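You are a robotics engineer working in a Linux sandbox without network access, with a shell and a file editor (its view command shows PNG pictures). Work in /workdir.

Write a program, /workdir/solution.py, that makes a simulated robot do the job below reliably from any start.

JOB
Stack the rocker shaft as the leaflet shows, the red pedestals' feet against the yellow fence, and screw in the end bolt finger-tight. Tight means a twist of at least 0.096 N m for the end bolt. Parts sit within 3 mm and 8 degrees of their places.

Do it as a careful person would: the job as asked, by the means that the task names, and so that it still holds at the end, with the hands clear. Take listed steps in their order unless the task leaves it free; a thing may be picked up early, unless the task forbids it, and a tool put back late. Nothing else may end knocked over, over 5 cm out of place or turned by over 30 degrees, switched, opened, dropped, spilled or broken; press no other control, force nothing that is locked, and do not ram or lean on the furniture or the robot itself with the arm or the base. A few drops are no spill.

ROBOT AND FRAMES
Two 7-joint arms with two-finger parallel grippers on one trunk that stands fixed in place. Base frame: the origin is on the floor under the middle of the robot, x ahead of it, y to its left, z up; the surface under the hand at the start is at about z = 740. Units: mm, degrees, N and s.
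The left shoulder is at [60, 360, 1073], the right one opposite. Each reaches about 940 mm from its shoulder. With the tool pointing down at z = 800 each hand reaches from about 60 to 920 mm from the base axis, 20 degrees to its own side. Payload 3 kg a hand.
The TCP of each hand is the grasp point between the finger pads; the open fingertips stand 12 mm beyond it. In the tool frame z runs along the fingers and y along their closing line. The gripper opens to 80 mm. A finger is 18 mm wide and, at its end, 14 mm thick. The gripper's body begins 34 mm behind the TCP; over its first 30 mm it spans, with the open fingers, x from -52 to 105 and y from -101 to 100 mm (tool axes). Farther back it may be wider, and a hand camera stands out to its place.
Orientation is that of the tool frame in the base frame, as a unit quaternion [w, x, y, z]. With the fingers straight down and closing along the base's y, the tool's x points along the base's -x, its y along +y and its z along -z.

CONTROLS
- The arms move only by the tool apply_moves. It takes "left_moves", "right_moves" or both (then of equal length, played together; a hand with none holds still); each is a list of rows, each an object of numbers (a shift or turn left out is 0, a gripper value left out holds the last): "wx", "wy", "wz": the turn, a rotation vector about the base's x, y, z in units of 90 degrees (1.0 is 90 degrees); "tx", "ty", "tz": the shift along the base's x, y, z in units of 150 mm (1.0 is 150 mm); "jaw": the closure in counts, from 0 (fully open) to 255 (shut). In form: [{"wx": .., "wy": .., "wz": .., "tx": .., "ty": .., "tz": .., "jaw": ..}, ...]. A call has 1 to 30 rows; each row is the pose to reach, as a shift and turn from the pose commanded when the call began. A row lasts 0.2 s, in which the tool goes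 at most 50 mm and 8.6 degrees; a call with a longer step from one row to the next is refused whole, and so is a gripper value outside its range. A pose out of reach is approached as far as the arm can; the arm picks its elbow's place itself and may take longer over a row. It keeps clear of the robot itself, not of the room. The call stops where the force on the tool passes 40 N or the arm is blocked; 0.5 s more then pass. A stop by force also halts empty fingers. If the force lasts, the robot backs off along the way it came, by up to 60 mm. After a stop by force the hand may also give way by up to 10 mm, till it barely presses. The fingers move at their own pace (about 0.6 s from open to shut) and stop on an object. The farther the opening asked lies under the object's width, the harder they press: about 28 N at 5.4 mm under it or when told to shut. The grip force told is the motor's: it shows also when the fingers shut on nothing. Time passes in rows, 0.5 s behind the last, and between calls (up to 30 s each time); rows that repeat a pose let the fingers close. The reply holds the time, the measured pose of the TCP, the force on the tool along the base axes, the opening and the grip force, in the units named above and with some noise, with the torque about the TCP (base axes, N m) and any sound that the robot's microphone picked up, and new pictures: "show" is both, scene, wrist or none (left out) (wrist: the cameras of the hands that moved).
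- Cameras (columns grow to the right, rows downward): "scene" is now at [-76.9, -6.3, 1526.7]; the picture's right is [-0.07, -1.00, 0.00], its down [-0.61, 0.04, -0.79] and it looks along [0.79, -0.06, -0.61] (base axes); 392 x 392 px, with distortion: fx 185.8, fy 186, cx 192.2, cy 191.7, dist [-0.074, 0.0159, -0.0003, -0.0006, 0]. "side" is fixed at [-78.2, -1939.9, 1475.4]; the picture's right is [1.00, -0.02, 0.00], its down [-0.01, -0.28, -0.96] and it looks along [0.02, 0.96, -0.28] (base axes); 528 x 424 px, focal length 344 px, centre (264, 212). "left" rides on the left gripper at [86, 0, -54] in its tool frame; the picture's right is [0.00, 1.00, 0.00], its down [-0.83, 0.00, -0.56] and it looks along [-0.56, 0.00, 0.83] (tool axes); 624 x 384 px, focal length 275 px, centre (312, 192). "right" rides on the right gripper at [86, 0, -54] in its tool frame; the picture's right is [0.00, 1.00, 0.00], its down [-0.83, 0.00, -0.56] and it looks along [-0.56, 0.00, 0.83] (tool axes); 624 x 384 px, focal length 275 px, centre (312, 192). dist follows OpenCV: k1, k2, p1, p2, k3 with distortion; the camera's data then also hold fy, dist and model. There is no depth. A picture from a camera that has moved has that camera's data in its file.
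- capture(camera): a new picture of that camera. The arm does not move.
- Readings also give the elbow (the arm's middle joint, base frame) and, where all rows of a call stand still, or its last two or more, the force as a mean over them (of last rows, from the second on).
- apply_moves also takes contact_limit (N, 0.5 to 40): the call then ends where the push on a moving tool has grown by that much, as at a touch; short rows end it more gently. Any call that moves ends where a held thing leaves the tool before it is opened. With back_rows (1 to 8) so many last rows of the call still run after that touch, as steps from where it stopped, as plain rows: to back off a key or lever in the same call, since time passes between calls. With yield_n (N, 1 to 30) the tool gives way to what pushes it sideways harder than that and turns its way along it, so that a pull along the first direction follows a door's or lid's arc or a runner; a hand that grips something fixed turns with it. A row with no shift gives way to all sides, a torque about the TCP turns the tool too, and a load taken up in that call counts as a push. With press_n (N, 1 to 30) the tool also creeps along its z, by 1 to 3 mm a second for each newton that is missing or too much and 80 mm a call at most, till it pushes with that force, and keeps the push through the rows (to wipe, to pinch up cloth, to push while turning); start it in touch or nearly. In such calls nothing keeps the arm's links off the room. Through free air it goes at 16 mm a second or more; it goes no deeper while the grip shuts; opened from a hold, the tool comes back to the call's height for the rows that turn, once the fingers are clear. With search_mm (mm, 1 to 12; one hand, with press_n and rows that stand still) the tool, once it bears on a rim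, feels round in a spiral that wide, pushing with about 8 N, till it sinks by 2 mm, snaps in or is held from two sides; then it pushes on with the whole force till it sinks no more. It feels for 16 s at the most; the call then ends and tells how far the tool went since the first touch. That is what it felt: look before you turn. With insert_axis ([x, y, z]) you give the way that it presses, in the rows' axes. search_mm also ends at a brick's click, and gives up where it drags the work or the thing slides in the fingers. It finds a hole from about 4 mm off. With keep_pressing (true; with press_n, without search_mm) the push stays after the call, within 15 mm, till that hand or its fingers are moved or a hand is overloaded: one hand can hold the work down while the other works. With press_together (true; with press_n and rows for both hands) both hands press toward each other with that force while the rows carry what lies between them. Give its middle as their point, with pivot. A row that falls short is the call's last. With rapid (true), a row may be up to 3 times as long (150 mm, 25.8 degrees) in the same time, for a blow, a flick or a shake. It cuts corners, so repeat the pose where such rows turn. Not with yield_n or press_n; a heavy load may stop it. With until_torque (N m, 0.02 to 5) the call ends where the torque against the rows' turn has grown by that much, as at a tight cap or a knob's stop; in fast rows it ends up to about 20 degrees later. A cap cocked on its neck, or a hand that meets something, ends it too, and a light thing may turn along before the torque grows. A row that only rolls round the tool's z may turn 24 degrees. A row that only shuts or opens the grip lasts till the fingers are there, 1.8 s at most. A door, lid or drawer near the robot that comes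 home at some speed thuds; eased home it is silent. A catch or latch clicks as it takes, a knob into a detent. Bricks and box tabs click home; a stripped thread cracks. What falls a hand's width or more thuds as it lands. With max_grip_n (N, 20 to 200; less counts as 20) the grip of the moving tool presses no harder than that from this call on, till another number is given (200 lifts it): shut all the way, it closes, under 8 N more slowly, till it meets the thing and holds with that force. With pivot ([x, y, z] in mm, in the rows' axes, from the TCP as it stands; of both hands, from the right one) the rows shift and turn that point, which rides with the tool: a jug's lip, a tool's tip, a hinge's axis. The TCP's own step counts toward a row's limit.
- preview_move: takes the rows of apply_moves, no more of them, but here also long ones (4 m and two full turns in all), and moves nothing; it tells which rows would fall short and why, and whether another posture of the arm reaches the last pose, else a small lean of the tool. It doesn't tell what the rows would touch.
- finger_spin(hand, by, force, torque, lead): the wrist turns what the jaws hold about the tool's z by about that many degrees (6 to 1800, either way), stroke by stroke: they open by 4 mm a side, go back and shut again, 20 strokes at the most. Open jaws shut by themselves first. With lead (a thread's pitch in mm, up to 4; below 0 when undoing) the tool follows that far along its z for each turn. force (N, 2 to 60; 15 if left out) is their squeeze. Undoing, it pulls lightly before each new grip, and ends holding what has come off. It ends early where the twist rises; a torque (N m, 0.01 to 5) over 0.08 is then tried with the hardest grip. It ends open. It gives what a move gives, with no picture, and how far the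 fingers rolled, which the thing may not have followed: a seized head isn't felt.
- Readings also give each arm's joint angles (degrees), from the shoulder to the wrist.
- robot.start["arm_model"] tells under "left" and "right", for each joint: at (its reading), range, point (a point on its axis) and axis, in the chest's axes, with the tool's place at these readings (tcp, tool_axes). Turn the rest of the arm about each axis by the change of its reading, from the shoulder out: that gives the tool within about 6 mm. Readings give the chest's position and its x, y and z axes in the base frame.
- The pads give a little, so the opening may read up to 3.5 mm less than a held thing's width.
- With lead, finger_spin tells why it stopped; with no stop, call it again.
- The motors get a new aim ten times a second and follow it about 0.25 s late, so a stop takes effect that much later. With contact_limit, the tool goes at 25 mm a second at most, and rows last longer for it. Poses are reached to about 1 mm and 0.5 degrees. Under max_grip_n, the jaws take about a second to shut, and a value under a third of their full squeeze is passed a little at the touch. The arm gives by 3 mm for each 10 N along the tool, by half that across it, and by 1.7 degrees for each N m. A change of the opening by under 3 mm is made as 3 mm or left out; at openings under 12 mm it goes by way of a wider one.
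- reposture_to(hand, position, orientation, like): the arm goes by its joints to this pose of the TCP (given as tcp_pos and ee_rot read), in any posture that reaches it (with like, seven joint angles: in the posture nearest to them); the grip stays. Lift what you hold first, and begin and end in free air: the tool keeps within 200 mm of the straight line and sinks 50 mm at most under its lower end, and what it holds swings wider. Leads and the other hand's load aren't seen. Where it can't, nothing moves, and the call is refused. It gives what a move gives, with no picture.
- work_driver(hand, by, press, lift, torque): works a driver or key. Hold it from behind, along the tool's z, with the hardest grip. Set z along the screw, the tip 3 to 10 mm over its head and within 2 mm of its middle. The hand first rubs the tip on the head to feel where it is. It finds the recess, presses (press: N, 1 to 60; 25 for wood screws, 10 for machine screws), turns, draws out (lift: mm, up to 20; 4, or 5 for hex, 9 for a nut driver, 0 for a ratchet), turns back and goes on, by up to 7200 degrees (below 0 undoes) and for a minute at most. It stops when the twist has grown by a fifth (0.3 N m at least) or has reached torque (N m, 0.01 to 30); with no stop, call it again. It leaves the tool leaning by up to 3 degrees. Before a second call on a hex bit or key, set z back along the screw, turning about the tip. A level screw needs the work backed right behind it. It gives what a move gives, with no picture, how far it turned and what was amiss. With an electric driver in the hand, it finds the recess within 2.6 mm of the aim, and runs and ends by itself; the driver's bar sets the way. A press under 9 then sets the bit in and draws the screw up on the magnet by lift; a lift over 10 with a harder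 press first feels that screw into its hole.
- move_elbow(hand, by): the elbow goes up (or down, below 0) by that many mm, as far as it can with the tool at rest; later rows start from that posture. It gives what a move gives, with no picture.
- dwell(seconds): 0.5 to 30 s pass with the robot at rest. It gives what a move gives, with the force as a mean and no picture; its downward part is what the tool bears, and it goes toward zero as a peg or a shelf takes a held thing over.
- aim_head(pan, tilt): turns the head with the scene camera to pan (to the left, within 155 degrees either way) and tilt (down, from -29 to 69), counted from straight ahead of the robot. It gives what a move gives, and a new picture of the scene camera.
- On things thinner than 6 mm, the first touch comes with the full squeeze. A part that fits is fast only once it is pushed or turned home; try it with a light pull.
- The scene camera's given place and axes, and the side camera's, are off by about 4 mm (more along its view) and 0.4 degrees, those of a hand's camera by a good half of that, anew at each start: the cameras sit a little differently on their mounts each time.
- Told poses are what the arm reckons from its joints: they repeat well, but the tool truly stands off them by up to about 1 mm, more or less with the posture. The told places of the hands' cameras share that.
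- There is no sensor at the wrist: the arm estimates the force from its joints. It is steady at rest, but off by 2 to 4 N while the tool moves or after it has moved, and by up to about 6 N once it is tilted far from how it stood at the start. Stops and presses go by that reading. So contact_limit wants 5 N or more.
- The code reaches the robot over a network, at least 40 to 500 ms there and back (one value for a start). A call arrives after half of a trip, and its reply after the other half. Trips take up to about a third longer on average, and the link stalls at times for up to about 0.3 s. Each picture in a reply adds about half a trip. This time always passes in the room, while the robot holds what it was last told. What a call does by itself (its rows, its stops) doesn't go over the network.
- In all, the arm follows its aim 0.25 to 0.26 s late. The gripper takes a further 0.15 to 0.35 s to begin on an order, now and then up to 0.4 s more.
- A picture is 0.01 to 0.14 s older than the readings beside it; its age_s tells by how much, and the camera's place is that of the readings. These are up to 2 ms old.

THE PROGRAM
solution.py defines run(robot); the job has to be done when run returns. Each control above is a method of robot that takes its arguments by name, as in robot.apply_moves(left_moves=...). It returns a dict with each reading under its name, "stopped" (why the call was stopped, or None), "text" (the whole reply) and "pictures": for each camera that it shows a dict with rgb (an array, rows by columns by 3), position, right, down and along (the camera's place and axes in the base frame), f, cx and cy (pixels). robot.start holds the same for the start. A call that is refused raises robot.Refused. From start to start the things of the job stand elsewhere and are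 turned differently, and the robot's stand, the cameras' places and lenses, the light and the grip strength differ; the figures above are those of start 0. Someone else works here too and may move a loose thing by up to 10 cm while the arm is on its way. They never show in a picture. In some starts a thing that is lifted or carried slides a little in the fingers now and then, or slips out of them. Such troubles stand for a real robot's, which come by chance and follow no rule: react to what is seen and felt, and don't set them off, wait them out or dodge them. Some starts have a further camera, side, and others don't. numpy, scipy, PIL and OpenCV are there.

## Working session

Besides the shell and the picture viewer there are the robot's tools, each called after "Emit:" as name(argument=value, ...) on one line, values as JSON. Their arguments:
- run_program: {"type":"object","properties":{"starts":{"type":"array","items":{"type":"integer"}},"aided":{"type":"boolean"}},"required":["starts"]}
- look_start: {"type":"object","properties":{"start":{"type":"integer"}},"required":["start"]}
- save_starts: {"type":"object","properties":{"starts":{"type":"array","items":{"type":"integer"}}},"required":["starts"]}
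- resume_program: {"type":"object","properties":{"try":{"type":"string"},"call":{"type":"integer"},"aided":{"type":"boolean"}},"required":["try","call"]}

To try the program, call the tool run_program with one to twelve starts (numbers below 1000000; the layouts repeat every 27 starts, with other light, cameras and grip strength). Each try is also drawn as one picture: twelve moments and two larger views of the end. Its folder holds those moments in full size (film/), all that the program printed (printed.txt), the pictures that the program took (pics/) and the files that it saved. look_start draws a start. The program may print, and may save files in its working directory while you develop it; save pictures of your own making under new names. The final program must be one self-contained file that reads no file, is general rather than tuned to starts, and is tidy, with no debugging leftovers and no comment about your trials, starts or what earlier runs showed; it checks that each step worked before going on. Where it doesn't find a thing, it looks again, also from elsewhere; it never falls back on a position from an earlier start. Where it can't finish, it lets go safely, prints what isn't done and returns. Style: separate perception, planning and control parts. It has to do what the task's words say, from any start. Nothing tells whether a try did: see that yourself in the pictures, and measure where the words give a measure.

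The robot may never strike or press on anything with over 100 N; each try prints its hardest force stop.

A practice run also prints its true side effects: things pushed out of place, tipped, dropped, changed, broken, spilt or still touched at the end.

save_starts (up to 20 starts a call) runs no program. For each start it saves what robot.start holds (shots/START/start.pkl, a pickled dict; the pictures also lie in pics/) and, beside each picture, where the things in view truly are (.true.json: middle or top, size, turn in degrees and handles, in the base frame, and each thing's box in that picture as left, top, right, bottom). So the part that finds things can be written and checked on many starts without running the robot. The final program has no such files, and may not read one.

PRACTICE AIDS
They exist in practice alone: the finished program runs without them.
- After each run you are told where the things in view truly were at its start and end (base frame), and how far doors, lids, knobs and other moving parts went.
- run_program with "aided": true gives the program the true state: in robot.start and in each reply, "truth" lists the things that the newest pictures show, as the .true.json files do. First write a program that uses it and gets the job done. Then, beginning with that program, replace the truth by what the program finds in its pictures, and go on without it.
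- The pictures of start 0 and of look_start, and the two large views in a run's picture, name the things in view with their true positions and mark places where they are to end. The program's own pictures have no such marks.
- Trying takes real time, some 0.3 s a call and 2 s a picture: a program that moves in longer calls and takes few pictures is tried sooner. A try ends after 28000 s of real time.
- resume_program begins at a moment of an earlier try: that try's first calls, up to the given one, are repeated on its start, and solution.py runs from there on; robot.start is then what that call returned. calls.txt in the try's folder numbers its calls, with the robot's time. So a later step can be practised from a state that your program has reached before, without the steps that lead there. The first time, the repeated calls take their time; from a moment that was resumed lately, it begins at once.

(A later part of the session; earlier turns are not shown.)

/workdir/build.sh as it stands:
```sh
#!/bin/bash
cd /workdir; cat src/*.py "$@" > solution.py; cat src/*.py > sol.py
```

```bash
cd /workdir; sed -n 290,540p src/g_plan.py
```

```text
    def gripping(self, purpose, thing, grips, obstacles):
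        """The actions that take a thing with one of these grips, roughly the safest first."""
        holds = []
        for hand, (rank, (grip, turn, pitch)), margin in product(self.hands_for(thing), enumerate(grips), (14, 7)):
            hold = grip.turned(thing, turn, pitch, opening=min(80, grip.width + margin))
            hold = clear_of_floor(hand, hold, thing)
            pose = hold.pose(thing, MIDDLE_YAW[hand])
            reach = self.models[hand].stretched(pose)[0]
            if reach > 0 and hold.at[2] < 11.6 and obstacles.hand_room(hand, pose, hold.opening) > -0.01:
                room = obstacles.hand_room(hand, moved(pose, 6 * UP), hold.opening)
                awkward = abs(pose[3] - 1.7 * MIDDLE_YAW[hand]) / 40 + max(0, 60 - reach) / 10
                holds.append((abs(pitch) / 4 - min(room, 6) - margin / 2 + awkward + rank / 100, hand, hold))
        for _, hand, hold in sorted(holds, key=lambda entry: entry[0])[:30]:
            action = self.visit(purpose, hand, thing, hold, obstacles)
            if action:
                yield action

    # ---- stacking ----

    def threading(self, hand, kind, hold):
        """How a part in this hold goes from the hand's post to its seat; None if it can't."""
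        scene, model, end = self.scene, self.models[hand], self.scene.shaft_ends[hand]
        obstacles, post = self.obstacles(), self.post(hand)
        bottom = end[2] - 2.5 if kind is BOLT else scene.seat + end[2] - TABLE - SHAFT_TOP
        # The last two are taken from the side, where no rocker arm lies under the fingers.
        facing = post[3] + 90 * SIDE[hand] * (kind in (WASHER, BOLT))
        yaw = facing - hold.turn if kind.round or kind is BOLT else scene.stand.yaw
        target = Thing(kind, np.r_[end[:2], bottom], yaw)
        seated = hold.pose(target, facing)

        def pose(rise, pitch=hold.pitch):
            return hand_pose(target.world(hold.point) + rise * UP, (seated[3], pitch, 0), hold.at)

        def clear(pose, away):
            return min(obstacles.hand_room(hand, *state) for state in product((pose, moved(pose, away / 3)), (hold.width, hold.opening))) >= 0

        top = end[2] - bottom
        swung, backward = -84 if kind is PEDESTAL else -75, rot_z(seated[3]) @ [60, 0, 15]
        for pitch, away, most in ((hold.pitch, 40 * UP, 11), (swung, backward, 50)):
            for fall in np.arange(0.5, min(most, max(top - 2, 1)), 1.2):
                release = pose(fall, pitch)
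                if not clear(release, away):
                    continue
                depth = max(top - min(9.5 + kind.height, 17 + kind.height / 2), fall)
                swing = [] if pitch == hold.pitch else [pose(depth, pitch - 4), pose(depth, pitch)]
                plan = Threading(target, pose(top + ABOVE), pose(depth), swing, release, moved(release, away))
                stops = [post, at_height(plan.above, TRANSIT), plan.on, *swing[1:], release]
                down = obstacles.trace(model, self.joints[hand], stops, hold.width, about=hold.at)
                if down and obstacles.trace(model, down[0], [release, plan.away, post], hold.opening):
                    return plan
                if not obstacles.trace(model, self.joints[hand], stops[:-1], hold.width, about=hold.at):
                    break
        return None

    def squaring(self, hand, thing, turn):
        """The way on which the fingertips turn a stacked part straight; None if there is none.  It ends before the part."""
        hold, obstacles, post = SQUARING[thing.kind], self.obstacles(thing), self.post(hand)
        thing = replace(thing, place=np.r_[self.scene.shaft_ends[hand][:2], thing.place[2]])
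        for sweep, pitch, rise in product((turn, turn / 3), (-82, -75, -68), range(0, 10, 2)):
            pose = moved(replace(hold, pitch=pitch).pose(thing, post[3]), rise * UP)
            way = [moved(pose, thing.axes @ shift) for shift in squaring_shifts(thing.kind, sweep)]
            if obstacles.hand_room(hand, pose, hold.opening) >= 0 and \
                    obstacles.trace(self.models[hand], self.joints[hand], [post, way[-1], *way], hold.opening):
                return way
        return None

    def stacking(self, thing, obstacles):
        """An action that takes this part straight to the shaft, or None."""
        known = {}
        for action in self.gripping("stack", thing, list(shaft_grips(thing)), obstacles):
            key = action.hand, action.hold.pitch
            if key not in known:
                known[key] = self.threading(action.hand, thing.kind, action.hold)
            if known[key]:
                return action
        return None

    # ---- making room ----

    def free_spots(self, hand, thing):
        """Places on the table with room all round, those handy for this hand first."""
        spots = self.scene.spots
        spots = spots[spots[:, 0] < self.scene.stand.place[0] - 90]
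        room = self.obstacles(thing).tree.query(spots)[0]
        cost = np.linalg.norm(spots[:, :2] - [510, 170 * SIDE[hand]], axis=1) + 8 * np.maximum(75 - room, 0)
        chosen = []
        for spot in spots[np.argsort(cost)]:
            if len(chosen) < 3 and all(np.linalg.norm(spot - other) > 90 for other in chosen):
                chosen.append(spot)
        return chosen

    def handy(self, thing, obstacles):
        """Whether a part that lies so could be stacked at once, or else be turned toward upright."""
        if any(shaft_grips(thing)):
            return bool(self.stacking(thing, obstacles))
        return any(self.gripping("carry", thing, list(carry_grips(thing, righting(thing)[1])), obstacles))

    def setting_down(self, hand, thing, hold, tilts, joints, starts, obstacles):
        """Where a held thing can be put so that it is easy to take again, and the way there from one of the starts.

        `tilts` tells how it is to come to rest, and how it is to be let go of."""
        model, around_it = self.models[hand], self.obstacles(thing)
        yaws = sorted(range(0, 360, 45), key=lambda yaw: abs(wrap(yaw + hold.turn - starts[0][0][3])))
        for spot, yaw in product(self.free_spots(hand, thing), yaws):
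            target, let_go = (resting(thing.kind, spot, yaw, tilt, thing.spin) for tilt in tilts)
            pose = hold.pose(let_go, MIDDLE_YAW[hand])
            fall = max(0.5, TABLE + hand_depths(hand, pose, hold.opening).max() - pose[2])
            pose = moved(pose, fall * UP)
            hover = moved(pose, HOVER * UP)
            load = (bulk(let_go) - pose[:3]) @ tool_axes(*pose[3:])
            if fall > MOST_FALL or around_it.hand_room(hand, pose, hold.opening) < -0.01:
                continue
            for start, top in product(starts, (hover, at_height(hover, TRANSIT))):
                over = obstacles.trace(model, joints, [*start, top, hover], hold.width, load)
                if over and around_it.trace(model, over[0], [hover, pose], hold.opening):
                    if self.handy(target, around_it):
                        return target, [*start, top, hover, pose]
                    break
        return None

    def putting_aside(self, hand, thing, hold):
        """The same for a hand at its post."""
        places = (self.setting_down(hand, thing, hold, tilts, self.joints[hand], [[self.post(hand)]], self.obstacles())
                  for tilts in ways_to_leave(thing))
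        return next(filter(None, places), None)

    def carrying(self, thing, obstacles):
        """Actions that carry a part to a free place.  Those that turn a fallen one toward upright come first."""
        for tilts, turn in product(ways_to_leave(thing), (0, 90, 45, 90) if thing.on_its_head else (0,)):
            thing.yaw += turn  # on its head the bolt is round, so it can be tipped to any side
            for action in islice(self.gripping("carry", thing, list(carry_grips(thing, tilts[1])), obstacles), 6):
                joints = self.models[action.hand].follow(action.joints, action.way[-1])
                starts = [action.way[:-2:-1], action.way[:-3:-1], action.way[:0:-1]]
                found = joints and self.setting_down(action.hand, thing, action.hold, tilts, joints[0], starts, obstacles)
                if found:
                    yield replace(action, target=found[0], onward=found[1])

    def touches(self, hand, thing, obstacles):
        """Functions that give, for the hand's angles and opening, a hold in which it can drag a part to its side."""
        side = np.array([0, SIDE[hand], 0])
        if thing.kind is not SPRING or not thing.upright:
            return [partial(pressing_hold, thing, point) for point in pressing_points(thing, side)]
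        ways = [rot_z(angle * SIDE[hand]) @ side for angle in np.arange(-20, 100, 2)]
        ways = [way for way in ways if obstacles.let_slide(bulk(thing), 60 * way)]
        return [partial(pushing_hold, thing, np.array(ways))] if ways else []

    def pressing(self, hand, thing, coarse, fine):
        """Holds in which a fingertip is on a part, found by a search for the roomiest pose; with their room."""
        model = self.models[hand]

        def room_at(pose, opening, obstacles):
            reach, spheres = model.stretched(pose)
            return min(2 * reach - 2, obstacles.hand_room(hand, pose, opening) if reach > -40 else 0, obstacles.arm_room(hand, *spheres) - 3)

        def room(hold, obstacles):
            pose = hold.pose(thing, MIDDLE_YAW[hand])
            first = room_at(pose, hold.opening, obstacles)
            return first if hold.push is None or first < -15 else min(first, room_at(moved(pose, 40 * hold.push), hold.opening, obstacles))

        def cost(values, touch, obstacles):
            hold, twist = touch(*values), abs(values[0] - MIDDLE_YAW[hand])
            return hold.flaw - min(room(hold, obstacles), 10) + np.abs(values[1:3]).sum() / 50 + max(0, twist - 165)

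        def improved(values, touch, step, count, obstacles):
            simplex = values + np.r_[np.zeros((1, 4)), step * np.eye(4)]
            best = minimize(cost, values, (touch, obstacles), "Nelder-Mead", options=dict(initial_simplex=simplex, maxfev=count))
            return best.fun, best.x, touch

        angles = grid(MIDDLE_YAW[hand] + span(160, 20), np.arange(-55, 35, 14), span(55, 11), [0, 80])
        trials = [(cost(values, touch, coarse), values, touch) for touch in self.touches(hand, thing, coarse) for values in angles]
        for keep, *search_by in ((40, 7, 40, coarse), (14, 5, 100, coarse), (8, 3, 120, fine)):
            unlike = []
            for _, values, touch in sorted(trials, key=lambda trial: trial[0]):
                if len(unlike) < keep and all(np.abs(values - other).max() > 21 for other, _ in unlike):
                    unlike.append((values, touch))
            trials = [improved(*start, *search_by) for start in unlike]
        holds = [touch(*values) for _, values, touch in trials]
        return [(room(hold, fine), hand, hold) for hold in holds if hold.flaw < 6]

    def dragging(self, thing, obstacles):
        """Actions that drag a part out of a corner where the fingers can't close on it."""
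        coarse, obstacles = obstacles, Obstacles([obstacles.points, fine_bulk(self.scene.stand, self.scene.leaflets)])
        case = thing, len(self.scene.stack), *thing.place.round(), round(thing.yaw)
        if case not in self.pressings:
            self.pressings[case] = [entry for hand in HANDS if thing.floor == TABLE for entry in self.pressing(hand, thing, coarse, obstacles)]
        holds = [(room - slack, hand, hold) for room, hand, hold in self.pressings[case] for slack in (0.7, 2.5)]
        for room, hand, hold in sorted(holds, key=lambda entry: -entry[0]):
            least, sidesteps = np.clip(room, SQUEEZE, 0), self.sidesteps(hold.pose(thing, 0))
            entries = [FROM_ABOVE] + [np.array([shift + HOVER * UP, shift + NEAR * UP, 14 * UP]) for shift in sidesteps]
            actions = filter(None, (self.visit("drag", hand, thing, hold, obstacles, least, entry) for entry in entries))
            for shift, action in product(drag_shifts(hand, hold), islice(actions, 2)):
                onward = [action.pose, moved(action.pose, shift), moved(action.pose, shift + LIFT_OFF * UP)]
                end = obstacles.let_slide(bulk(thing), shift) and obstacles.trace(self.models[hand], action.joints, onward, hold.opening, least=least)
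                if end and self.way_home(hand, end[0], onward[-1], hold.opening, coarse)[1] >= least:
                    yield replace(action, target=replace(thing, place=thing.place + shift), onward=onward)
                    break

    def in_the_way(self, action):
        """The loose parts that the hand, or the part that it drags, would touch."""
        hand, thing, dragged = action.hand, action.thing, action.purpose == "drag"
        ways = [[moved(action.pose, shift) for shift in (0 * UP, 0 * UP, *action.entry[::-1])], action.onward if dragged else []]
        states = [(pose, reached[1]) for way in ways for pose, reached in self.models[hand].along(action.joints, way) if reached]
        swept = np.vstack([bulk(thing) + share * dragged * (action.target.place - thing.place) for share in np.linspace(0, 1, 20)])

        def touched(other):
            alone = Obstacles([bulk(other)], table=-np.inf, other_arm=np.inf)
            return alone.distance(swept) < 3 * dragged or any(
                min(alone.hand_room(hand, pose, action.hold.opening), alone.arm_room(hand, *spheres)) < -1 for pose, spheres in states)

        return [other for other in self.scene.things if other is not thing and other.kind is not RACK and touched(other)]

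    def freeing(self, thing, tried):
        """The next action that helps to get this part into the open: on the part itself or on one in its way.

        The list `tried` collects the parts that have been thought of."""
        if thing in tried or len(tried) >= MOST_TRIED:
            return None
        tried.append(thing)
        action = next(self.carrying(thing, self.obstacles(thing)), None)
        if action:
            return action
        fixed, options = self.obstacles(thing, parts=False), []
        for action in chain(islice(self.carrying(thing, fixed), 2), islice(self.dragging(thing, fixed), 4)):
            blockers = self.in_the_way(action)
            if not blockers:
                return action
            options.append(blockers)
            if action.purpose == "carry" and len(tried) == 1:
                break
        return next(filter(None, (self.freeing(blocker, tried) for blocker in chain(*sorted(options, key=len)))), None)

    def cornered(self):
        """The parts behind the stand, which get harder to reach as the stack grows; the outermost first."""
        stand = self.scene.stand
        places = {thing: (thing.middle - stand.place) @ stand.axes for thing in self.scene.things if thing.kind is not RACK}
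        return sorted((thing for thing, (x, y, _) in places.items() if x > 55 and abs(y) < (75 if thing.upright else 100)),
                      key=lambda thing: -abs(places[thing][1]))

    def next_action(self, kind):
        """What to do next so that a part of this kind gets onto the shaft; None if nothing helps."""
        # Parts at the front go first: they are in the way of the hand while the stack is low.
        things = sorted((thing for thing in self.scene.things if thing.kind is kind),
                        key=lambda thing: np.linalg.norm(thing.place - self.scene.stand.world([-150, 0, 0])))
        actions = chain((self.freeing(thing, []) for thing in self.cornered() if not self.scene.stack),
                        (self.stacking(thing, self.obstacles(thing)) for thing in things),
                        (self.freeing(thing, []) for thing in things))
        return next(filter(None, actions), None)
```

```bash
cd /workdir; sed -n 1,260p src/i_task.py
```

```text
# ======================================================================================================
# Control: the job
# ======================================================================================================

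# From where each camera looks down on its half of the table, and with what opening of the fingers.
SURVEY = (((560, 200, 1150), 80), ((730, 200, 1150), 14), ((700, 60, 1160), 45))
SECOND_SURVEY = (((560, 400, 1150), 80), ((760, 400, 1160), 80), ((500, 40, 1150), 80))
NUDGES = ((0, 0, 0), (-2, 0, 0), (2, 0, 0), (0, 2, 0), (0, -2, 0), (-4, 0, 0), (4, 0, 0))
TAPS = ((-4.5, 0, 0), (0, 0, 0), *(rot_z(angle) @ [reach, 0, 0] for reach in (1.8, 3.4) for angle in (0, 180, 60, 240, 120, 300)))
BOLT_TORQUE, BOLT_LEAD, FIRST_TURN = 0.18, 1.25, 120.0
BOLT_RUN = 7.0  # how far it sinks from its first turn to its seat
BOLT_GRIP = 8.0  # how far the fingertips reach down its head
ASKEW = 3.5  # degrees from which a stacked part is turned straight
MOST_ACTIONS, MOST_SURVEYS = 24, 8  # for one step of the leaflet
MOST_DOUBTS = 3  # parts in a row that may be hidden on their seats


class ChangeOfPlan(Exception):
    """A closer look has corrected what was known."""


class Setback(ChangeOfPlan):
    """Something isn't as it was thought to be, so the whole table needs a new look."""


class Stuck(Exception):
    """The job can't be finished."""


def expect(condition, trouble):
    if not condition:
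        raise Setback(trouble)


def caution(room, more=0):
    """Options for a move that leaves this much room.  In a squeeze the hand may brush past something."""
    return dict(contact_limit=(18 if room < -0.5 else 10) + more) if room < 6 else {}


def parking(hand):
    return np.array([560, 500 * SIDE[hand], 1090, -180 * SIDE[hand], -CAMERA_TILT, 0])


class Job:
    """One arm works at a time, while the other waits at its side of the table."""

    def __init__(self, robot):
        self.arms = {hand: Arm(robot, hand) for hand in HANDS}
        self.models = {hand: ArmModel(robot.start, hand) for hand in HANDS}
        self.scene = self.planner = None
        self.arm = None    # the one at work
        self.held = None   # the part in its fingers, and the hold
        self.gripped = None  # the picture of that part as it was gripped
        self.refuted = []  # spots at which a close look showed nothing
        self.unseen = None  # a part that got lost over the shaft's end
        self.doubts = 0     # how many parts in a row haven't been seen on their seats
        self.askew = {}     # parts on the shaft that aren't known to be straight, with their turns as last seen
        self.outdated = True  # whether the table needs a new look
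        self.bolted = False

    @property
    def to_do(self):
        return [*STACK[len(self.scene.stack) if self.scene else 0:], BOLT][:0 if self.bolted else None]

    @property
    def hands(self):
        """Both, the one at work first."""
        return sorted(HANDS, key=lambda hand: self.arm is not self.arms[hand])

    @property
    def crooked(self):
        return [thing for thing, turn in self.askew.items() if abs(turn) > 2 * ASKEW]

    def work(self):
        for hand, arm in self.arms.items():
            arm.move(np.r_[parking(hand)[:2], 1120, arm.pose[3:]], parking(hand))
        while self.to_do:
            self.do_step()
        self.use(None)
        if self.crooked:
            raise Stuck("a part on the shaft stays askew")

    def do_step(self):
        """Fit the next part."""
        (kind, *later), surveys = self.to_do, 0
        for _ in range(MOST_ACTIONS):
            try:
                if not self.outdated:
                    self.act(kind)
                elif surveys < MOST_SURVEYS:
                    surveys += 1
                    self.survey()
            except ChangeOfPlan as trouble:
                self.note(trouble)
                self.recover()
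            if self.to_do == later:
                return
        raise Stuck(f"the {kind.name} doesn't get to its place")

    def note(self, trouble):
        print(f"Trouble: {trouble}.")
        self.outdated |= isinstance(trouble, Setback)

    def act(self, kind):
        action, failed = self.planner.next_action(kind), self.planner.failed
        if action is None:
            failed.clear()
            raise Setback(f"there is no way to get at the {kind.name}")
        self.use(action.hand)
        self.to_post()
        failed.append(action.pose)
        {"stack": self.stack, "carry": self.carry, "drag": self.drag}[action.purpose](action, self.approach(action))
        failed.pop()

    # ---- getting about ----

    def use(self, hand):
        if self.arm and self.arm.hand != hand:
            self.arm.move(parking(self.arm.hand))
        self.arm = self.arms.get(hand)

    def to_post(self):
        """Go straight to the post, and undo any drift of the arm's posture."""
        arm = self.arm
        post, posture = self.planner.post(arm.hand), self.planner.postures[arm.hand]
        if np.abs(arm.pose - post).max() > 0.5:
            expect(arm.move(post), "the hand was stopped before its post")
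        if np.abs(arm.joints - posture).max() > 7:
            arm.move(moved(post, 45 * UP))
            arm.reposture(posture)
            arm.move(post)
        self.planner.joints[arm.hand] = arm.joints

    def go_home(self, more=0):
        arm = self.arm
        way, room = self.planner.way_home(arm.hand, arm.joints, arm.pose, arm.opening, self.planner.obstacles())
        step = CARRY_STEP if self.held else FREE_STEP
        expect(arm.move(*way[:2], step=step, **caution(room, more)) and arm.move(*way[2:], step=step), "the way back is blocked")
        self.to_post()

    def recover(self):
        """Get the working hand back to its post, empty."""
        for more in (0, 0, 7, 14, 20) if self.arm and self.planner else ():
            try:
                if self.held and self.arm.opening < self.held[1].width - 8:
                    self.held = None
                self.go_home(more)
                return self.held and self.put_aside()
            except ChangeOfPlan as trouble:
                self.note(trouble)
        if self.planner:
            raise Stuck("the hand doesn't get free")

    def let_go(self):
        """Put down what is held and take the hands away, as far as that still goes."""
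        with suppress(Stuck, self.arms["left"].robot.Refused):
            self.recover()
            self.use(None)
        if self.held:
            self.arm.move(at_height(self.arm.pose, TABLE), step=10, contact_limit=6)
            self.arm.set_opening(self.held[1].opening)
            self.arm.move(at_height(self.arm.pose, TRANSIT), contact_limit=10)

    # ---- looking ----

    def look_down(self, place, opening, pitch=-CAMERA_TILT):
        arm = self.arm
        arm.move(hand_pose(place, (-180 * SIDE[arm.hand], pitch, 0), CAMERA_PLACE), opening=opening, rest=3, look=True)
        return arm.view()

    def look_over_table(self, stations):
        if self.planner:
            self.to_post()
        views = [self.look_down(np.multiply(place, [1, SIDE[self.arm.hand], 1]), opening) for place, opening in stations]
        if not self.arm.mount_error.any():
            self.arm.mount_error[:] = calibrate_mount(views)
        return views

    def survey(self):
        """Find the stand and all that is still to go onto it."""
        views, close = [], {}
        for hand in self.hands:
            self.use(hand)
            views += self.look_over_table(SURVEY)
            stand = find_stand(views)
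            if stand is None:
                views += self.look_over_table(SECOND_SURVEY)
                stand = find_stand(views)
            expect(stand, "the stand isn't seen")
            close[hand] = [self.look_down(stand.place + [ahead, 0, SHAFT_TOP + 123], 80, -25) for ahead in (-15, 45)]
            views += close[hand]
        if self.scene is None or np.linalg.norm((stand.place - self.scene.stand.place)[:2]) > 10:
            self.place_stand(stand, views, close)
        if not self.map_table(views):
            for hand in self.hands:
                self.use(hand)
                views += self.look_over_table(SECOND_SURVEY)
            self.map_table(views)
        self.account_for_unseen()
        self.outdated = False

    def account_for_unseen(self):
        """A part that was lost sight of at the shaft has gone onto it, unless it is back on the table."""
        thing = self.unseen
        if thing and sum(other.kind is thing.kind for other in self.scene.things) < self.to_do.count(thing.kind):
            self.scene.stack.append(thing)
            self.unseen = None

    def place_stand(self, rough, views, close):
        ends = {hand: find_shaft_end(close[hand], rough) for hand in HANDS}
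        expect(all(end is not None for end in ends.values()), "the shaft's end isn't seen")
        stand = settle_stand(views, rough, np.mean(list(ends.values()), 0))
        stack = self.scene.stack if self.scene else []
        for thing in stack:
            thing.place, thing.yaw = np.r_[stand.place[:2], thing.place[2]], stand.yaw
        self.scene = Scene(stand, ends, stack)
        self.planner = Planner(self.models, self.scene)

    def map_table(self, views):
        """Tells whether all that is wanted was found."""
        scene = self.scene
        table_map = TableMap(views, scene.stand, sum(thing.kind.height for thing in scene.stack))
        surroundings, scene.leaflets = find_surroundings(table_map)
        scene.spots = table_spots(surroundings)
        scene.things = find_things(table_map, surroundings, self.to_do, self.refuted)
        return not Counter(self.to_do) - Counter(thing.kind for thing in scene.things)

    def relocate(self, thing, views):
        """Correct a part's pose by close views of it.  Tells how far it was off, in mm or half degrees; None if it isn't seen."""
        found = on_table(views, thing)
        if found is None:
            return None
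        turn = 0 if thing.kind.round and thing.upright else abs(wrap(found.yaw - thing.yaw))
        off = max(np.linalg.norm(found.middle - thing.middle), turn / 2, abs(found.tilt - thing.tilt))
        thing.place, thing.yaw, thing.tilt, thing.spin = found.place, found.yaw, found.tilt, found.spin
        return off

    def check_neighbours(self, thing, view):
        for other in self.scene.things:
            if other is not thing and other.kind is not RACK and np.linalg.norm(other.place - thing.place) < 90:
                found, score = confirm([view], other)
                if score > other.kind.sure:
                    other.place, other.yaw = found.place, found.yaw

    def check_hold(self):
        """Look at the held part; the hold in which it truly is."""
        (thing, hold), arm = self.held, self.arm
        level = np.array([0, 0, 0, 180, hold.pitch, 0])
        found = in_hand(self.gripped.as_from(level), arm.view().as_from(level), hold.part(thing.kind, level))
        expect(found, "it isn't seen in the fingers")
        self.held = thing, hold.as_found(found, level, arm.opening)
        return self.held[1]

    # ---- taking and leaving ----

    def approach(self, action):
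        """Bring the hand over its part, looking at it twice on the way down.  Returns the pose at the part."""
        arm, thing, hold, dragged = self.arm, action.thing, action.hold, action.purpose == "drag"
```

```bash
cd /workdir; sed -n 260,520p src/i_task.py; cat t62.py; cat dbg.py
```

```text
        arm, thing, hold, dragged = self.arm, action.thing, action.hold, action.purpose == "drag"
        expect(arm.move(*action.way[1:-1], opening=hold.opening), "the hand was stopped on its way")
        # A part may be hidden from here if it lies in a corner, or if it was missed before and then found there again.
        hidden = dragged or any(np.linalg.norm(spot - thing.spot) < 6 for spot in self.refuted)
        pose, views, room = action.pose, [], action.room
        for stop in (0, 1):
            expect(arm.move(moved(pose, action.entry[stop]), rest=1, look=True, **caution(room)), "the hand touched something")
            views.append(arm.view())
            off = self.relocate(thing, views)
            if off is None:
                self.refuted.append(thing.spot)
                expect(hidden, f"the {thing.kind.name} isn't where it was")
            if stop == 0:
                self.check_neighbours(thing, views[0])
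            pose = hold.pose(thing, action.pose[3])
            ahead = [arm.pose, *(moved(pose, shift) for shift in action.entry[stop + 1:]), pose]
            room = self.planner.room_on(arm.hand, arm.joints, ahead, hold.opening, thing)
            # A way into a corner has no room to spare, so it is kept to unless the part is well off.
            bearable = dragged and (room > SQUEEZE - 1 or np.linalg.norm(pose[:3] - action.pose[:3]) < 4)
            if (off or 0) > 16 or (room < -1 and not bearable):
                raise ChangeOfPlan(f"the {thing.kind.name} needs another approach")
        arm.settle(moved(pose, action.entry[2]), **caution(room))
        return pose

    def grasp(self, action, pose):
        arm, thing, hold = self.arm, action.thing, action.hold
        arm.move(pose, step=4, contact_limit=8)
        expect(np.linalg.norm(arm.pose[:3] - pose[:3]) < 2, "the fingers landed on something")
        if abs(arm.set_opening(0, look=action.purpose == "stack") - hold.width) > 3.5:
            arm.set_opening(hold.opening)
            raise Setback("the fingers didn't close on it")
        self.scene.things.remove(thing)
        self.held, self.gripped = (thing, hold), action.purpose == "stack" and arm.view()
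        self.take_along([moved(pose, NEAR * UP)], step=10)

    def take_along(self, stops, step=CARRY_STEP, **options):
        arrived = self.arm.move(*stops, step=step, **options)
        expect(self.arm.opening > self.held[1].width - 8, "it slipped out of the fingers")
        expect(arrived, "the hand was stopped with its load")

    def release(self):
        self.arm.set_opening(self.held[1].opening)
        self.held = None

    def set_down(self, target, way):
        """Follow this way with the held part, leave it at the end and see how it lies."""
        arm, (*_, hover, pose) = self.arm, way
        self.take_along(way[:-1])
        arm.move(moved(pose, 14 * UP), step=15, contact_limit=10)
        arm.move(moved(pose, -UP), step=2, contact_limit=5)
        if arm.pose[2] - pose[2] > 9:
            self.scene.spots = self.scene.spots[np.linalg.norm(self.scene.spots - target.spot, axis=1) > 70]
            raise Setback("the place for it isn't free")
        self.release()
        self.leave(target, hover)

    def leave(self, thing, *above):
        self.scene.things.append(thing)
        self.arm.move(moved(self.arm.pose, LIFT_OFF * UP), step=7, contact_limit=10)
        self.arm.move(*above, rest=1, look=True)
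        expect(self.relocate(thing, [self.arm.view()]) is not None, f"the {thing.kind.name} isn't where it was left")
        self.go_home()

    def put_aside(self):
        found = self.planner.putting_aside(self.arm.hand, *self.held)
        if found is None:
            raise Stuck("there is no free place on the table")
        self.set_down(*found)

    def carry(self, action, pose):
        self.grasp(action, pose)
        self.set_down(action.target, action.onward)

    def drag(self, action, pose):
        arm, thing = self.arm, action.thing
        for limit in (5, 9, 13):  # a stop that comes too early may be the hand brushing the fence
            touched = not arm.move(moved(pose, -6 * UP), step=1.5, contact_limit=limit)
            if arm.pose[2] < pose[2] + 3.5:
                break
        expect((touched or action.hold.push is not None) and np.linalg.norm(arm.pose[:3] - pose[:3]) < 7, "the fingertip didn't land on it")
        pressed, shift = moved(arm.pose, -0.8 * UP), action.onward[1][:3] - action.onward[0][:3]
        arm.move(pressed, moved(pressed, shift), step=5, contact_limit=20)
        self.scene.things.remove(thing)
        self.leave(replace(thing, place=thing.place + (arm.pose - pressed)[:3] * [1, 1, 0]))

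    # ---- the shaft ----

    def stack(self, action, pose):
        arm, kind = self.arm, action.thing.kind
        self.grasp(action, pose)
        self.take_along(action.way[::-1], rest=1, look=True)
        self.planner.joints[arm.hand] = arm.joints
        hold = self.check_hold()
        plan = hold.is_like(action.hold, kind) and self.planner.threading(arm.hand, kind, hold)
        if not plan:
            raise ChangeOfPlan("it has slid in the fingers")
        if kind is BOLT:
            self.screw_in(plan)
            self.go_home()
        else:
            self.thread(plan)
            self.scene.stack.append(plan.target)
            self.lower(plan, hold)
            self.check_seat(plan)
        self.check_stack(self.scene.stack if self.to_do == [BOLT] else self.scene.stack[-1:])
        self.go_home()

    def thread(self, plan):
        """Get the held part onto the shaft, feeling round for it if it lands on the shaft's end."""
        arm, self.unseen = self.arm, plan.target
        self.take_along([at_height(plan.above, TRANSIT), plan.above])
        for nudge in NUDGES:
            arm.settle(moved(plan.above, nudge))
            arm.move(moved(plan.on, nudge), step=4, contact_limit=12)
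            threaded = arm.pose[2] < max(plan.on[2] + 1.2, plan.above[2] - ABOVE - 6)
            if threaded:
                break
            self.take_along([at_height(arm.pose, plan.above[2])])
        self.unseen = None
        expect(threaded, "it doesn't go onto the shaft")

    def lower(self, plan, hold):
        """Swing the hand round to the front, take the part down the shaft and let go of it."""
        arm = self.arm
        stages = [(pose, dict(about=hold.at)) for pose in plan.swing]
        if plan.on[2] - plan.release[2] > 12:
            stages.append((moved(plan.release, 10 * UP), dict(step=15, contact_limit=20)))
        for pose, options in stages:
            for retry in range(3):
                if arm.move(pose, **options):
                    break
                if self.held and (retry or abs(arm.opening - hold.width) > 2):
                    self.release()  # it has come loose, or it jams: the shaft guides it down
        arm.move(plan.release, step=2.5, contact_limit=8)
        if self.held:
            self.release()
        arm.move(plan.away, step=15)

    def check_seat(self, plan):
        for rise in (0, 15):
            self.arm.move(moved(plan.away, rise * UP), rest=1, look=True)
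            found = on_shaft(self.arm.view(), plan.target)
            if found and abs(found.place[2] - plan.target.place[2]) < 4:
                self.doubts = 0
                return
        self.doubts += 1
        if self.doubts > MOST_DOUBTS:
            raise Stuck("the last parts aren't seen on their seats")

    def look_at_stack(self, things):
        """Note which of these parts don't point the right way."""
        for thing in things:
            found = thing.kind in SQUARING and on_shaft(self.arm.view(), thing)
            if found:
                self.askew[thing] = found.yaw - thing.yaw
                if abs(self.askew[thing]) < ASKEW:
                    del self.askew[thing]

    def check_stack(self, unchecked):
        """See that these parts point the right way, and turn those that don't once a hand can get at them."""
        stack = self.scene.stack
        self.askew = {thing: 0.0 for thing in unchecked if thing.kind in SQUARING} | self.askew
        self.look_at_stack(stack[-3:])
        for index, thing in enumerate(stack):  # upward, as a part takes those on it along when it turns
            for attempt in range(4):
                way = thing in self.askew and self.way_to_square(thing)
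                if not way:
                    break
                if attempt:
                    self.square(SQUARING[thing.kind], way)
                    del self.askew[thing]
                else:
                    self.face_stack(way[-1], SQUARING[thing.kind].opening)
                self.look_at_stack(stack[index:index + (3 if attempt else 1)])

    def way_to_square(self, thing):
        """Changes hands if the one at work finds none."""
        for hand in self.hands:
            way = self.planner.squaring(hand, thing, self.askew[thing])
            if way:
                if hand != self.arm.hand:
                    self.go_home()
                    self.use(hand)
                    self.to_post()
                return way
        return None

    def face_stack(self, pose, opening):
        arm = self.arm
        if arm.pose[4] > -55 or self.planner.room_on(arm.hand, arm.joints, [arm.pose, pose], opening) < 0:
            self.go_home()
        expect(arm.move(pose, opening=opening, rest=1, look=True), "the hand was stopped before the stack")

    def square(self, hold, way):
        arm = self.arm
        self.face_stack(way[0], hold.opening)
        arm.settle(way[0])
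        arm.move(*way[1:-1], step=3, contact_limit=7)
        if hold.width < hold.opening:
            arm.set_opening(hold.width)
            arm.set_opening(hold.opening)
        arm.move(way[-1], step=15, rest=1, look=True)

    def find_hole(self, above):
        """Tap the shaft's end with the bolt's tip, first on its rim, till the tip sinks in."""
        arm, heights = self.arm, []
        for nudge in TAPS:
            self.take_along([at_height(arm.pose, above[2])])
            arm.settle(moved(above, nudge))
            arm.move(moved(arm.pose, -(ABOVE + 7) * UP), step=1.5, contact_limit=6)
            heights.append(arm.measured()[0][2])
            if heights[-1] < max(heights) - 1.3:
                return
        raise Setback("it doesn't go into its hole")

    def catch_thread(self):
        """Give the bolt its first turn without letting go, and try it with a light pull."""
        arm = self.arm
        arm.move(arm.pose, rest=2, press_n=5)
        arm.move(arm.pose - [0, 0, 0, FIRST_TURN, 0, 0], turn=12, press_n=5)
        arm.take_measured_pose()
        seated = arm.pose
        arm.move(moved(seated, 7 * UP), step=1, contact_limit=6)
        expect(arm.measured()[0][2] < seated[2] + 1.5, "its thread doesn't catch")
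        arm.move(moved(seated, -UP), step=1, contact_limit=6)
        return seated[2]

    def screw_in(self, plan):
        """It is tight when it has twice in a row stood the twist, and its head is then felt to be all the way down."""
        arm, stalls = self.arm, 0
        self.take_along([at_height(plan.above, TRANSIT), plan.above])
        self.find_hole(plan.above)
        caught = self.catch_thread()
        self.held = None
        for _ in range(9):
            stalls = stalls + 1 if "torque" in (arm.spin(1080, BOLT_TORQUE, BOLT_LEAD) or "") else 0
            if stalls == 2:
                break
            if stalls:  # the last twist is given with the fingers well down on the head
                arm.move(at_height(arm.pose, caught - BOLT_RUN - 1), step=1.5, contact_limit=6)
        arm.move(at_height(arm.pose, caught + BOLT_GRIP + 5), step=10)
        arm.set_opening(0)
        arm.move(at_height(arm.pose, caught - BOLT_RUN), step=1.5, contact_limit=6)
        self.bolted = stalls == 2 and caught + BOLT_GRIP - arm.pose[2] > BOLT_RUN - 2.5
        arm.move(moved(arm.pose, 30 * UP), step=10)
        if not self.bolted:
            raise Stuck("the bolt doesn't tighten on its seat")


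def run(robot):
    job = Job(robot)
    try:
        job.work()
        print("Done: the shaft is stacked and its end bolt is tight.")
    except (Stuck, robot.Refused) as trouble:
        job.let_go()
        undone = [f"fit the {kind.name}" for kind in job.to_do] + [f"straighten a {thing.kind.name}" for thing in job.crooked]
        print(f"Stopped because {trouble}. Not done: {', '.join(undone) or 'take the hands away'}.")
# re-run the finder on kept surveys
from dev import *
from sol import *
import sys,time,glob
from multiprocessing import Pool
np.set_printoptions(suppress=True,precision=1,linewidth=200)
def one(f):
    V,st,n=kept(f); t0=time.time()
    M=TableMap(V,st,sum(k.height for k in STACK[:n])); sur,lf=find_surroundings(M); W=[*STACK[n:],BOLT]
    T=find_things(M,sur,W)
    return f'{f[5:-11]} n={n} {len(T)-1}/{len(W)} t={time.time()-t0:.0f} '+' '.join(f'[{t.kind.name} {t.place.round()} {t.yaw:.0f} {t.tilt} {t.spin:.0f} s{t.score:.2f}]' for t in T if t.tilt or t.score<t.kind.sure+0.02 or t.kind is BOLT)
cv2.setNumThreads(1)
F=sorted(sum((glob.glob(f'runs/{a}_survey.pkl') for a in sys.argv[1:]),[]))
with Pool(2) as p:
    for l in p.imap(one,F): print(l,flush=True)

# ---------------- dev only: logging against truth ----------------
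import pickle, time, os, traceback
np.set_printoptions(suppress=True,precision=1,linewidth=200)
cv2.setNumThreads(1)
G=dict(truth=[],t=0,n=0,k=0,reply=None)
def U_(a): return np.array([np.cos(np.radians(a)),np.sin(np.radians(a))])
def true_thing_(t):
    n=t['name']; c=np.array(t['centre'],float); y=t['yaw']
    K={'exhaust rocker':BLACK_ROCKER,'intake rocker':SILVER_ROCKER,'rocker pedestal':PEDESTAL,'oil feed banjo':BANJO,'spacer spring':SPRING,'copper ring':RING,'thrust washer':WASHER}.get(n,BOLT if 'bolt' in n else None)
    if K is None: return None
    if n.endswith('rocker'): c[:2]+=-5*U_(y)+2.2*U_(y+90)
    if 'pedestal' in n: c[:2]-=8.5*U_(y+90)
    if 'banjo' in n: c[:2]+=7.5*U_(y+90)
    c[2]=t['foot_top_z'][0]
    return Thing(K,c,wrap(y+90),t['tilt'])
def near_(kind,place):
    c=[t for t in map(true_thing_,G['truth']) if t and t.kind is kind]
    return min(c,key=lambda t:np.linalg.norm(t.place-place)) if c else None
LOG=open('log.txt','w')
def log(*a): print(f"[{G['n']} {G['t']:.0f}]",*a,file=LOG,flush=True)
_print=print
def print(*a,**k):
    if 'file' not in k: log('PRINT',*a)
    if 'file' in k or str(a[0]).startswith(('Done','Stopped')): _print(*a,**k)
class Spy:
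    def __init__(s,r): s.r=r; s.start=r.start; s.Refused=r.Refused
    def __getattr__(s,n):
        f=getattr(s.r,n)
        def g(**k):
            r=f(**k); G['n']+=1; G['t']=r.get('t',G['t']); G['reply']=r
            if r.get('truth') and r.get('pictures'): G['truth']=r['truth']
            h=k.get('hand') or ('left' if 'left_moves' in k else 'right')
            if r.get('stopped'): log('  stop',n,k.get('contact_limit'),np.array(r[h+'_tcp_pos']),np.array(r[h+'_wrist_force']),r[h+'_grip_width'],r['stopped'][:100])
            snd=[l for l in r['text'].split('\n') if 'sound' in l or 'heard' in l]
            if snd: log('  ',snd)
            return r
        return g
_vi=View.__init__
def vi(self,reply,hand,me):
    _vi(self,reply,hand,me); self.raw=(dict({k:v for k,v in reply.items() if k not in('text','pictures')},pictures={hand:dict(reply['pictures'][hand])}),hand,me)
View.__init__=vi
def keep_(tag,views,thing,extra=None):
    G['k']+=1; pickle.dump(([v.raw for v in views],(thing.kind.name,thing.place,thing.yaw,thing.tilt,thing.spin),extra),open(f"{G['k']:03d}_{tag}.pkl",'wb')); return G['k']
def sc_(views,f): return match_thing(views,f,np.zeros((1,3)))[1] if f else 0
_ot=on_table
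def on_table(views,thing):
    k=keep_('table',views,thing); f=_ot(views,thing); t=near_(thing.kind,(f or thing).place)
    log(f'  table#{k}',thing.kind.name,len(views),'s%.2f'%sc_(views,f),f and (f.place,round(f.yaw),f.tilt),'moved',f and f.place-thing.place,'err',f and t and (f.place-t.place,round(wrap(f.yaw-t.yaw),1),t.tilt)); return f
_ih=in_hand
def in_hand(g,view,e):
    k=keep_('hand',[g,view],e,(view.tcp,view.axes)); f=_ih(g,view,e); r,h,_=view.raw; t=near_(e.kind,np.array(r[h+'_tcp_pos']))
    log(f'  hand#{k}','s%.2f'%sc_([view],f),e.kind.name,f and (f.middle-e.middle,round(f.yaw,1),round(f.tilt,1)),'w',view.opening,'true tilt',t and t.tilt); return f
_os=on_shaft
def on_shaft(view,e):
    k=keep_('shaft',[view],e); f=_os(view,e); t=near_(e.kind,e.place)
    log(f'  shaft#{k}',e.kind.name,'s%.2f'%sc_([view],f),f and (f.place-e.place,round(f.yaw-e.yaw,1)),'true',t and (t.place-e.place,round(t.yaw,1),t.tilt)); return f
_na=Planner.next_action
def na(self,kind):
    t0=time.process_time(); a=_na(self,kind)
    log('ACTION',len(self.scene.stack),kind.name,a and (a.purpose,a.hand,a.thing.kind.name,a.pose,'room %.0f'%a.room,'open %.0f'%a.hold.opening,a.target and (a.target.place,a.target.tilt)),'%.0fs'%(time.process_time()-t0)); return a
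Planner.next_action=na
_mt=Job.map_table
def mt(self,views):
    ok=_mt(self,views); s=self.scene; k=keep_('survey',views,s.stand,len(s.stack))
    log(f'SURVEY#{k}',ok,len(s.things),s.stand.place,round(s.stand.yaw,1),s.shaft_ends,[(t.kind.name,t.place,t.tilt) for t in s.things if t.tilt or t.kind is BOLT]); return ok
Job.map_table=mt
_run=run
def run(robot):
    try: _run(Spy(robot))
    except Exception: log(traceback.format_exc()); raise
    import resource; u=resource.getrusage(resource.RUSAGE_SELF); log('cpu',u.ru_utime,'rss',u.ru_maxrss//1024)
_tr=Obstacles.trace
def tr(*a,**k):
    if time.process_time()>2400: raise RuntimeError('cpu watchdog')
    return _tr(*a,**k)
Obstacles.trace=tr
_pl=Arm.play
def pl(self,poses,*a,**k):
    ok=_pl(self,poses,*a,**k)
    if not ok and not self.reply['stopped']: log('  MISS',self.hand,poses[-1],self.pose,self.joints)
    return ok
Arm.play=pl
```

```bash
cd /workdir; ./build.sh dbg.py; export OMP_NUM_THREADS=1; cat x_fall.py; ls runs | grep 041; time python t62.py '041_start*/008'; cat dev.py
```

```text
import re as _re
PLANS=[[(SILVER_ROCKER,0,180),(PEDESTAL,1,0),(SPRING,0,None)],
       [(BLACK_ROCKER,0,0),(PEDESTAL,2,90),(BANJO,0,180)],
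       [(SILVER_ROCKER,0,0),(PEDESTAL,1,180),(SPRING,0,None)],
       [(BLACK_ROCKER,0,180),(PEDESTAL,2,270),(RING,0,None)]]
def tip(job,kind,gi,turn):
    P=job.planner; grip,turns=GRIPS[kind][gi]
    for t in job.scene.things:
        if t.kind is not kind or not t.upright: continue
        for a in islice(P.gripping('carry',t,[(grip,tn,p) for tn in ([turn] if turn is not None else turns) for p in (10,0)],P.obstacles(t)),3):
            h=a.hand; yaw=-180*SIDE[h]; post=P.post(h)
            for spot in P.free_spots(h,t):
              for z in (798,812,830):
                pose=np.r_[spot[:2],z,yaw,-78,0]; way=[post,at_height(pose,1000),pose]
                if not P.obstacles().trace(P.models[h],P.joints[h],way,80): continue
                job.use(h); job.to_post(); job.grasp(a,job.approach(a)); job.take_along(a.way[::-1]); job.take_along(way[1:])
                job.release(); job.arm.move(way[1],rest=1,look=True); job.arm.move(post); job.to_post()
                job.scene.things.append(resting(kind,spot,0)); log('TIPPED',kind.name,turn,pose); return
    log('NOT TIPPED',kind.name)
def run(robot):
    robot=Spy(robot); s=int(_re.findall(r'start(\d+)',os.getcwd())[0])
    try:
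        job=Job(robot)
        for hand, arm in job.arms.items(): arm.move(np.r_[parking(hand)[:2], 1120, arm.pose[3:]], parking(hand))
        job.survey()
        for k in PLANS[s%4]:
            try: tip(job,*k)
            except ChangeOfPlan as e: job.note(e); job.recover()
        job.outdated=True; fresh=False
        def nxt(self,kind):
            F=[t for t in self.scene.things if not t.upright and t.kind is not BOLT]
            return next(filter(None,(self.freeing(t,[]) for t in F)),None)
        globals()['_na']=nxt
        for _ in range(16):
            try:
                if G['t']>800: break
                if job.outdated:
                    job.survey(); log('TRUTH',[(t['name'],t['centre'],t['yaw'],t['tilt']) for t in G['truth'] if t['tilt']>10]); continue
                if not any(not t.upright and t.kind is not BOLT for t in job.scene.things): break
                job.act(SPRING)
            except ChangeOfPlan as e: job.note(e); job.recover()
        log('END',[(t.kind.name,t.place,t.tilt) for t in job.scene.things if t.tilt])
    except Exception: log(traceback.format_exc())
041_start12
041_start14
041_start16
041_start17
041_start19
041_start2
041_start25
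041_start3
041_start12/008 n=0 19/19 t=13 [end bolt [ 591. -322.  740.] -27 0.0 0 s0.54] [blue spring [487. -70. 750.] -104 90 0 s0.85]
041_start14/008 n=0 19/19 t=29 [blue spring [ 465. -164.  740.] 0 0.0 0 s0.44] [end bolt [ 518. -249.  740.] -30 0.0 0 s0.49] [silver rocker [470. 169. 753.] -6 90 163 s0.54]
041_start16/008 n=0 19/19 t=21 [blue spring [408.  33. 740.] 0 0.0 0 s0.43] [end bolt [ 558. -382.  740.] 30 0.0 0 s0.46] [silver rocker [435. 116. 753.] 16 90 5 s0.60]
041_start17/008 n=0 19/19 t=26 [end bolt [ 592. -424.  740.] 21 0.0 0 s0.47] [brass banjo [ 626. -279.  754.] -84 0.0 0 s0.43]
041_start19/008 n=0 19/19 t=22 [black rocker [757. -53. 740.] -160 0.0 0 s0.42] [end bolt [ 604. -330.  740.] -15 0.0 0 s0.46] [red pedestal [364. -95. 753.] 22 90 104 s0.90]
041_start2/008 n=0 19/19 t=28 [blue spring [364. -90. 740.] 0 0.0 0 s0.43] [end bolt [ 610. -310.  740.] -24 0.0 0 s0.50] [red pedestal [ 558. -168.  753.] 0 90 104 s0.90] [silver rocker [485. 168. 753.] -174 90 5 s0.58]
041_start3/008 n=0 19/19 t=11 [end bolt [ 537. -257.  740.] 30 0.0 0 s0.52] [copper ring [504. -81. 754.] -180 0.0 0 s0.37]
import pickle, glob, numpy as np, cv2, os
from util import save, tile
np.set_printoptions(suppress=True,linewidth=170,precision=2)
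def D(s):
    return pickle.load(open(sorted(glob.glob(f'/workdir/runs/0{"[12]"}?_start{s}/D.pkl'))[-1],'rb'))
def things(d):
    seen={}
    for r in d.values():
        for t in r.get('truth',[]): seen[(t['name'],tuple(t['centre']))]=t
    return list(seen.values())
def mounts(s):
    import sol
    f=f'/workdir/v/mount{s}.pkl'
    if not os.path.exists(f):
        d=D(s); pickle.dump({h:sol.calibrate_mount([sol.View(d[f'{h}_s{k}'],h,np.zeros(6)) for k in range(3)]) for h in sol.HANDS},open(f,'wb'))
    return pickle.load(open(f,'rb'))
def views(s):
    import sol
    d=D(s); m=mounts(s)
    return {k:sol.View(r,k.split('_')[0],m[k.split('_')[0]]) for k,r in d.items()}
def overlay(view,things,k=3,box=None,R=None):
    import sol
    im=cv2.resize((255*(view.rgb/255)**.75).astype(np.uint8),None,fx=k,fy=k,interpolation=cv2.INTER_CUBIC)
    for t,col in zip(things,[(255,0,0),(0,255,255),(255,255,0)]*20):
        px=view.project(t.world(sol.visible_edges(t,view.eye)[0]))
        for p in px: cv2.circle(im,tuple(np.round((p+.5)*k-.5).astype(int).tolist()),1,col,-1)
    if R:
        c=np.round(view.project(things[0].world([0,0,things[0].kind.height/2]))*k).astype(int); R=np.array(R)*k
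        im=np.pad(im,((R[1],R[1]),(R[0],R[0]),(0,0)))[max(c[1],0):c[1]+2*R[1],max(c[0],0):c[0]+2*R[0]]
    return im
def U(a): return np.array([np.cos(np.radians(a)),np.sin(np.radians(a))])
def true_thing(t):
    import sol
    n=t['name']; c=np.array(t['centre'],float); y=t['yaw']
    K={'exhaust rocker':sol.BLACK_ROCKER,'intake rocker':sol.SILVER_ROCKER,'rocker pedestal':sol.PEDESTAL,'oil feed banjo':sol.BANJO,'spacer spring':sol.SPRING,'copper ring':sol.RING,'thrust washer':sol.WASHER}.get(n,sol.BOLT if 'bolt' in n else None)
    if K is None: return None
    if n.endswith('rocker'): c[:2]+=-5*U(y)+2.2*U(y+90)
    if 'pedestal' in n: c[:2]-=8.5*U(y+90)
    if 'banjo' in n: c[:2]+=7.5*U(y+90)
    c[2]=t['foot_top_z'][0]
    return sol.Thing(K,c,sol.wrap(y+90),t['tilt'])
E0=dict(right=np.array([.72,1.32,-6.88,0,.04,.02]),left=np.array([.42,-.79,.85,-.17,.03,-.39]))
def pview(path):
    import sol
    d=pickle.load(open('/workdir/runs/'+path+'.pkl','rb')); h=list(d['pictures'])[0]
    return sol.View(d,h,mounts(0)[h]),d
def scene(s):
    import sol
    st,lf=pickle.load(open(f'/workdir/v/stand{s}.pkl','rb')); st.kind=sol.STAND; st.place[2]=740
    K={k.name:k for k in (*sol.STACK,sol.BOLT,sol.RACK)}
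    T=[sol.Thing(K[n],p,y,t,sp) for n,p,y,t,sp in pickle.load(open(f'/workdir/v/things{s}.pkl','rb'))]
    return sol.Scene(st,{h:st.place+[0,0,282] for h in sol.HANDS},[],T,lf,sol.grid(np.arange(420,700,15),sol.span(420,15),[740]))
def start(s):
    from util import load
    return load(s)
def draw(sc,k=0.8,label=''):
    import sol
    W,H=int(1100*k),int(680*k); im=np.full((H,W,3),(60,110,80),np.uint8)
    P=lambda p:np.round(np.c_[(550-p[:,1])*k,(1000-p[:,0])*k]).astype(np.int32)
    C={'black rocker':(0,0,0),'silver rocker':(220,220,220),'red pedestal':(255,0,0),'brass banjo':(255,200,0),'blue spring':(0,80,255),'copper ring':(255,120,40),'black washer':(30,30,30),'end bolt':(255,0,255),'rack':(190,150,100),'stand':(130,130,130)}
    for t in [sc.stand]+sorted(sc.things,key=lambda t:t.kind is not sol.RACK):
        for o in sol.footprint(t.kind):
            cv2.fillPoly(im,[P(t.world(sol.prism(o,0,0)[:len(o)]))],C[t.kind.name])
    for p in P(sc.leaflets): cv2.circle(im,tuple(p.tolist()),1,(255,255,255),-1)
    cv2.putText(im,label,(5,20),0,.6,(255,255,255),1)
    return im
def why(ob,hand,pose,opening,model=None,joints=None):
    import sol
    axes=sol.tool_axes(*pose[3:]); boxes,gaps=sol.hand_boxes(hand,opening)
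    near=(ob.points-pose[:3])@axes
    beyond=np.abs(near[:,None]-boxes.mean(2))-np.ptp(boxes,axis=2)/2
    d=np.linalg.norm(np.maximum(beyond,0),axis=2)+np.minimum(beyond.max(2),0)-gaps
    names='f0 f1 f2 F0 F1 F2 body ends plug cam brk hdl'.split()
    o=' '.join(f'{n}:{d[:,k].min():.1f}@{ob.points[d[:,k].argmin()].round()}' for k,n in enumerate(names) if d[:,k].min()<2)
    tb=pose[2]-sol.hand_depths(hand,pose,opening)-sol.TABLE
    if tb.min()<2: o+=f' table {names[tb.argmin()]} {tb.min():.1f}'
    if model:
        r=model.follow(joints,pose)
        if r is None: return o+' UNREACH'
        c,rad=r[1]; dd=np.array([ob.tree.query(c)[0],c[:,2]-sol.TABLE,sol.SIDE[hand]*c[:,1]+sol.OTHER_ARM])-rad-sol.ARM_GAP
        i=np.unravel_index(dd.argmin(),dd.shape); o+=f' arm{i[0]},{i[1]}:{dd.min():.0f} j{r[0].round()}'
    return o
def kept(path):
    import sol
    raws,(n,p,y,t,sp),extra=pickle.load(open(path,'rb'))
    K={k.name:k for k in (*sol.STACK,sol.BOLT,sol.RACK,sol.STAND)}
    return [sol.View(*r) for r in raws],sol.Thing(K[n],p,y,t,sp),extra
def held(path):
    V,e,(tcp,axes)=kept(path)
    for v in V: v.tcp,v.axes=tcp,axes
    return (*V,e)
real	1m23.731s
user	2m26.972s
sys	0m2.262s
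```

```bash
cd /workdir; for s in 16 14 2 12 19 3; do echo == $s; grep -E "FALL|truth|TRUE|true" runs/041_start$s/log.txt | head -8 | cut -c1-260; done
```

```text
== 16
== 14
== 2
== 12
== 19
== 3
```

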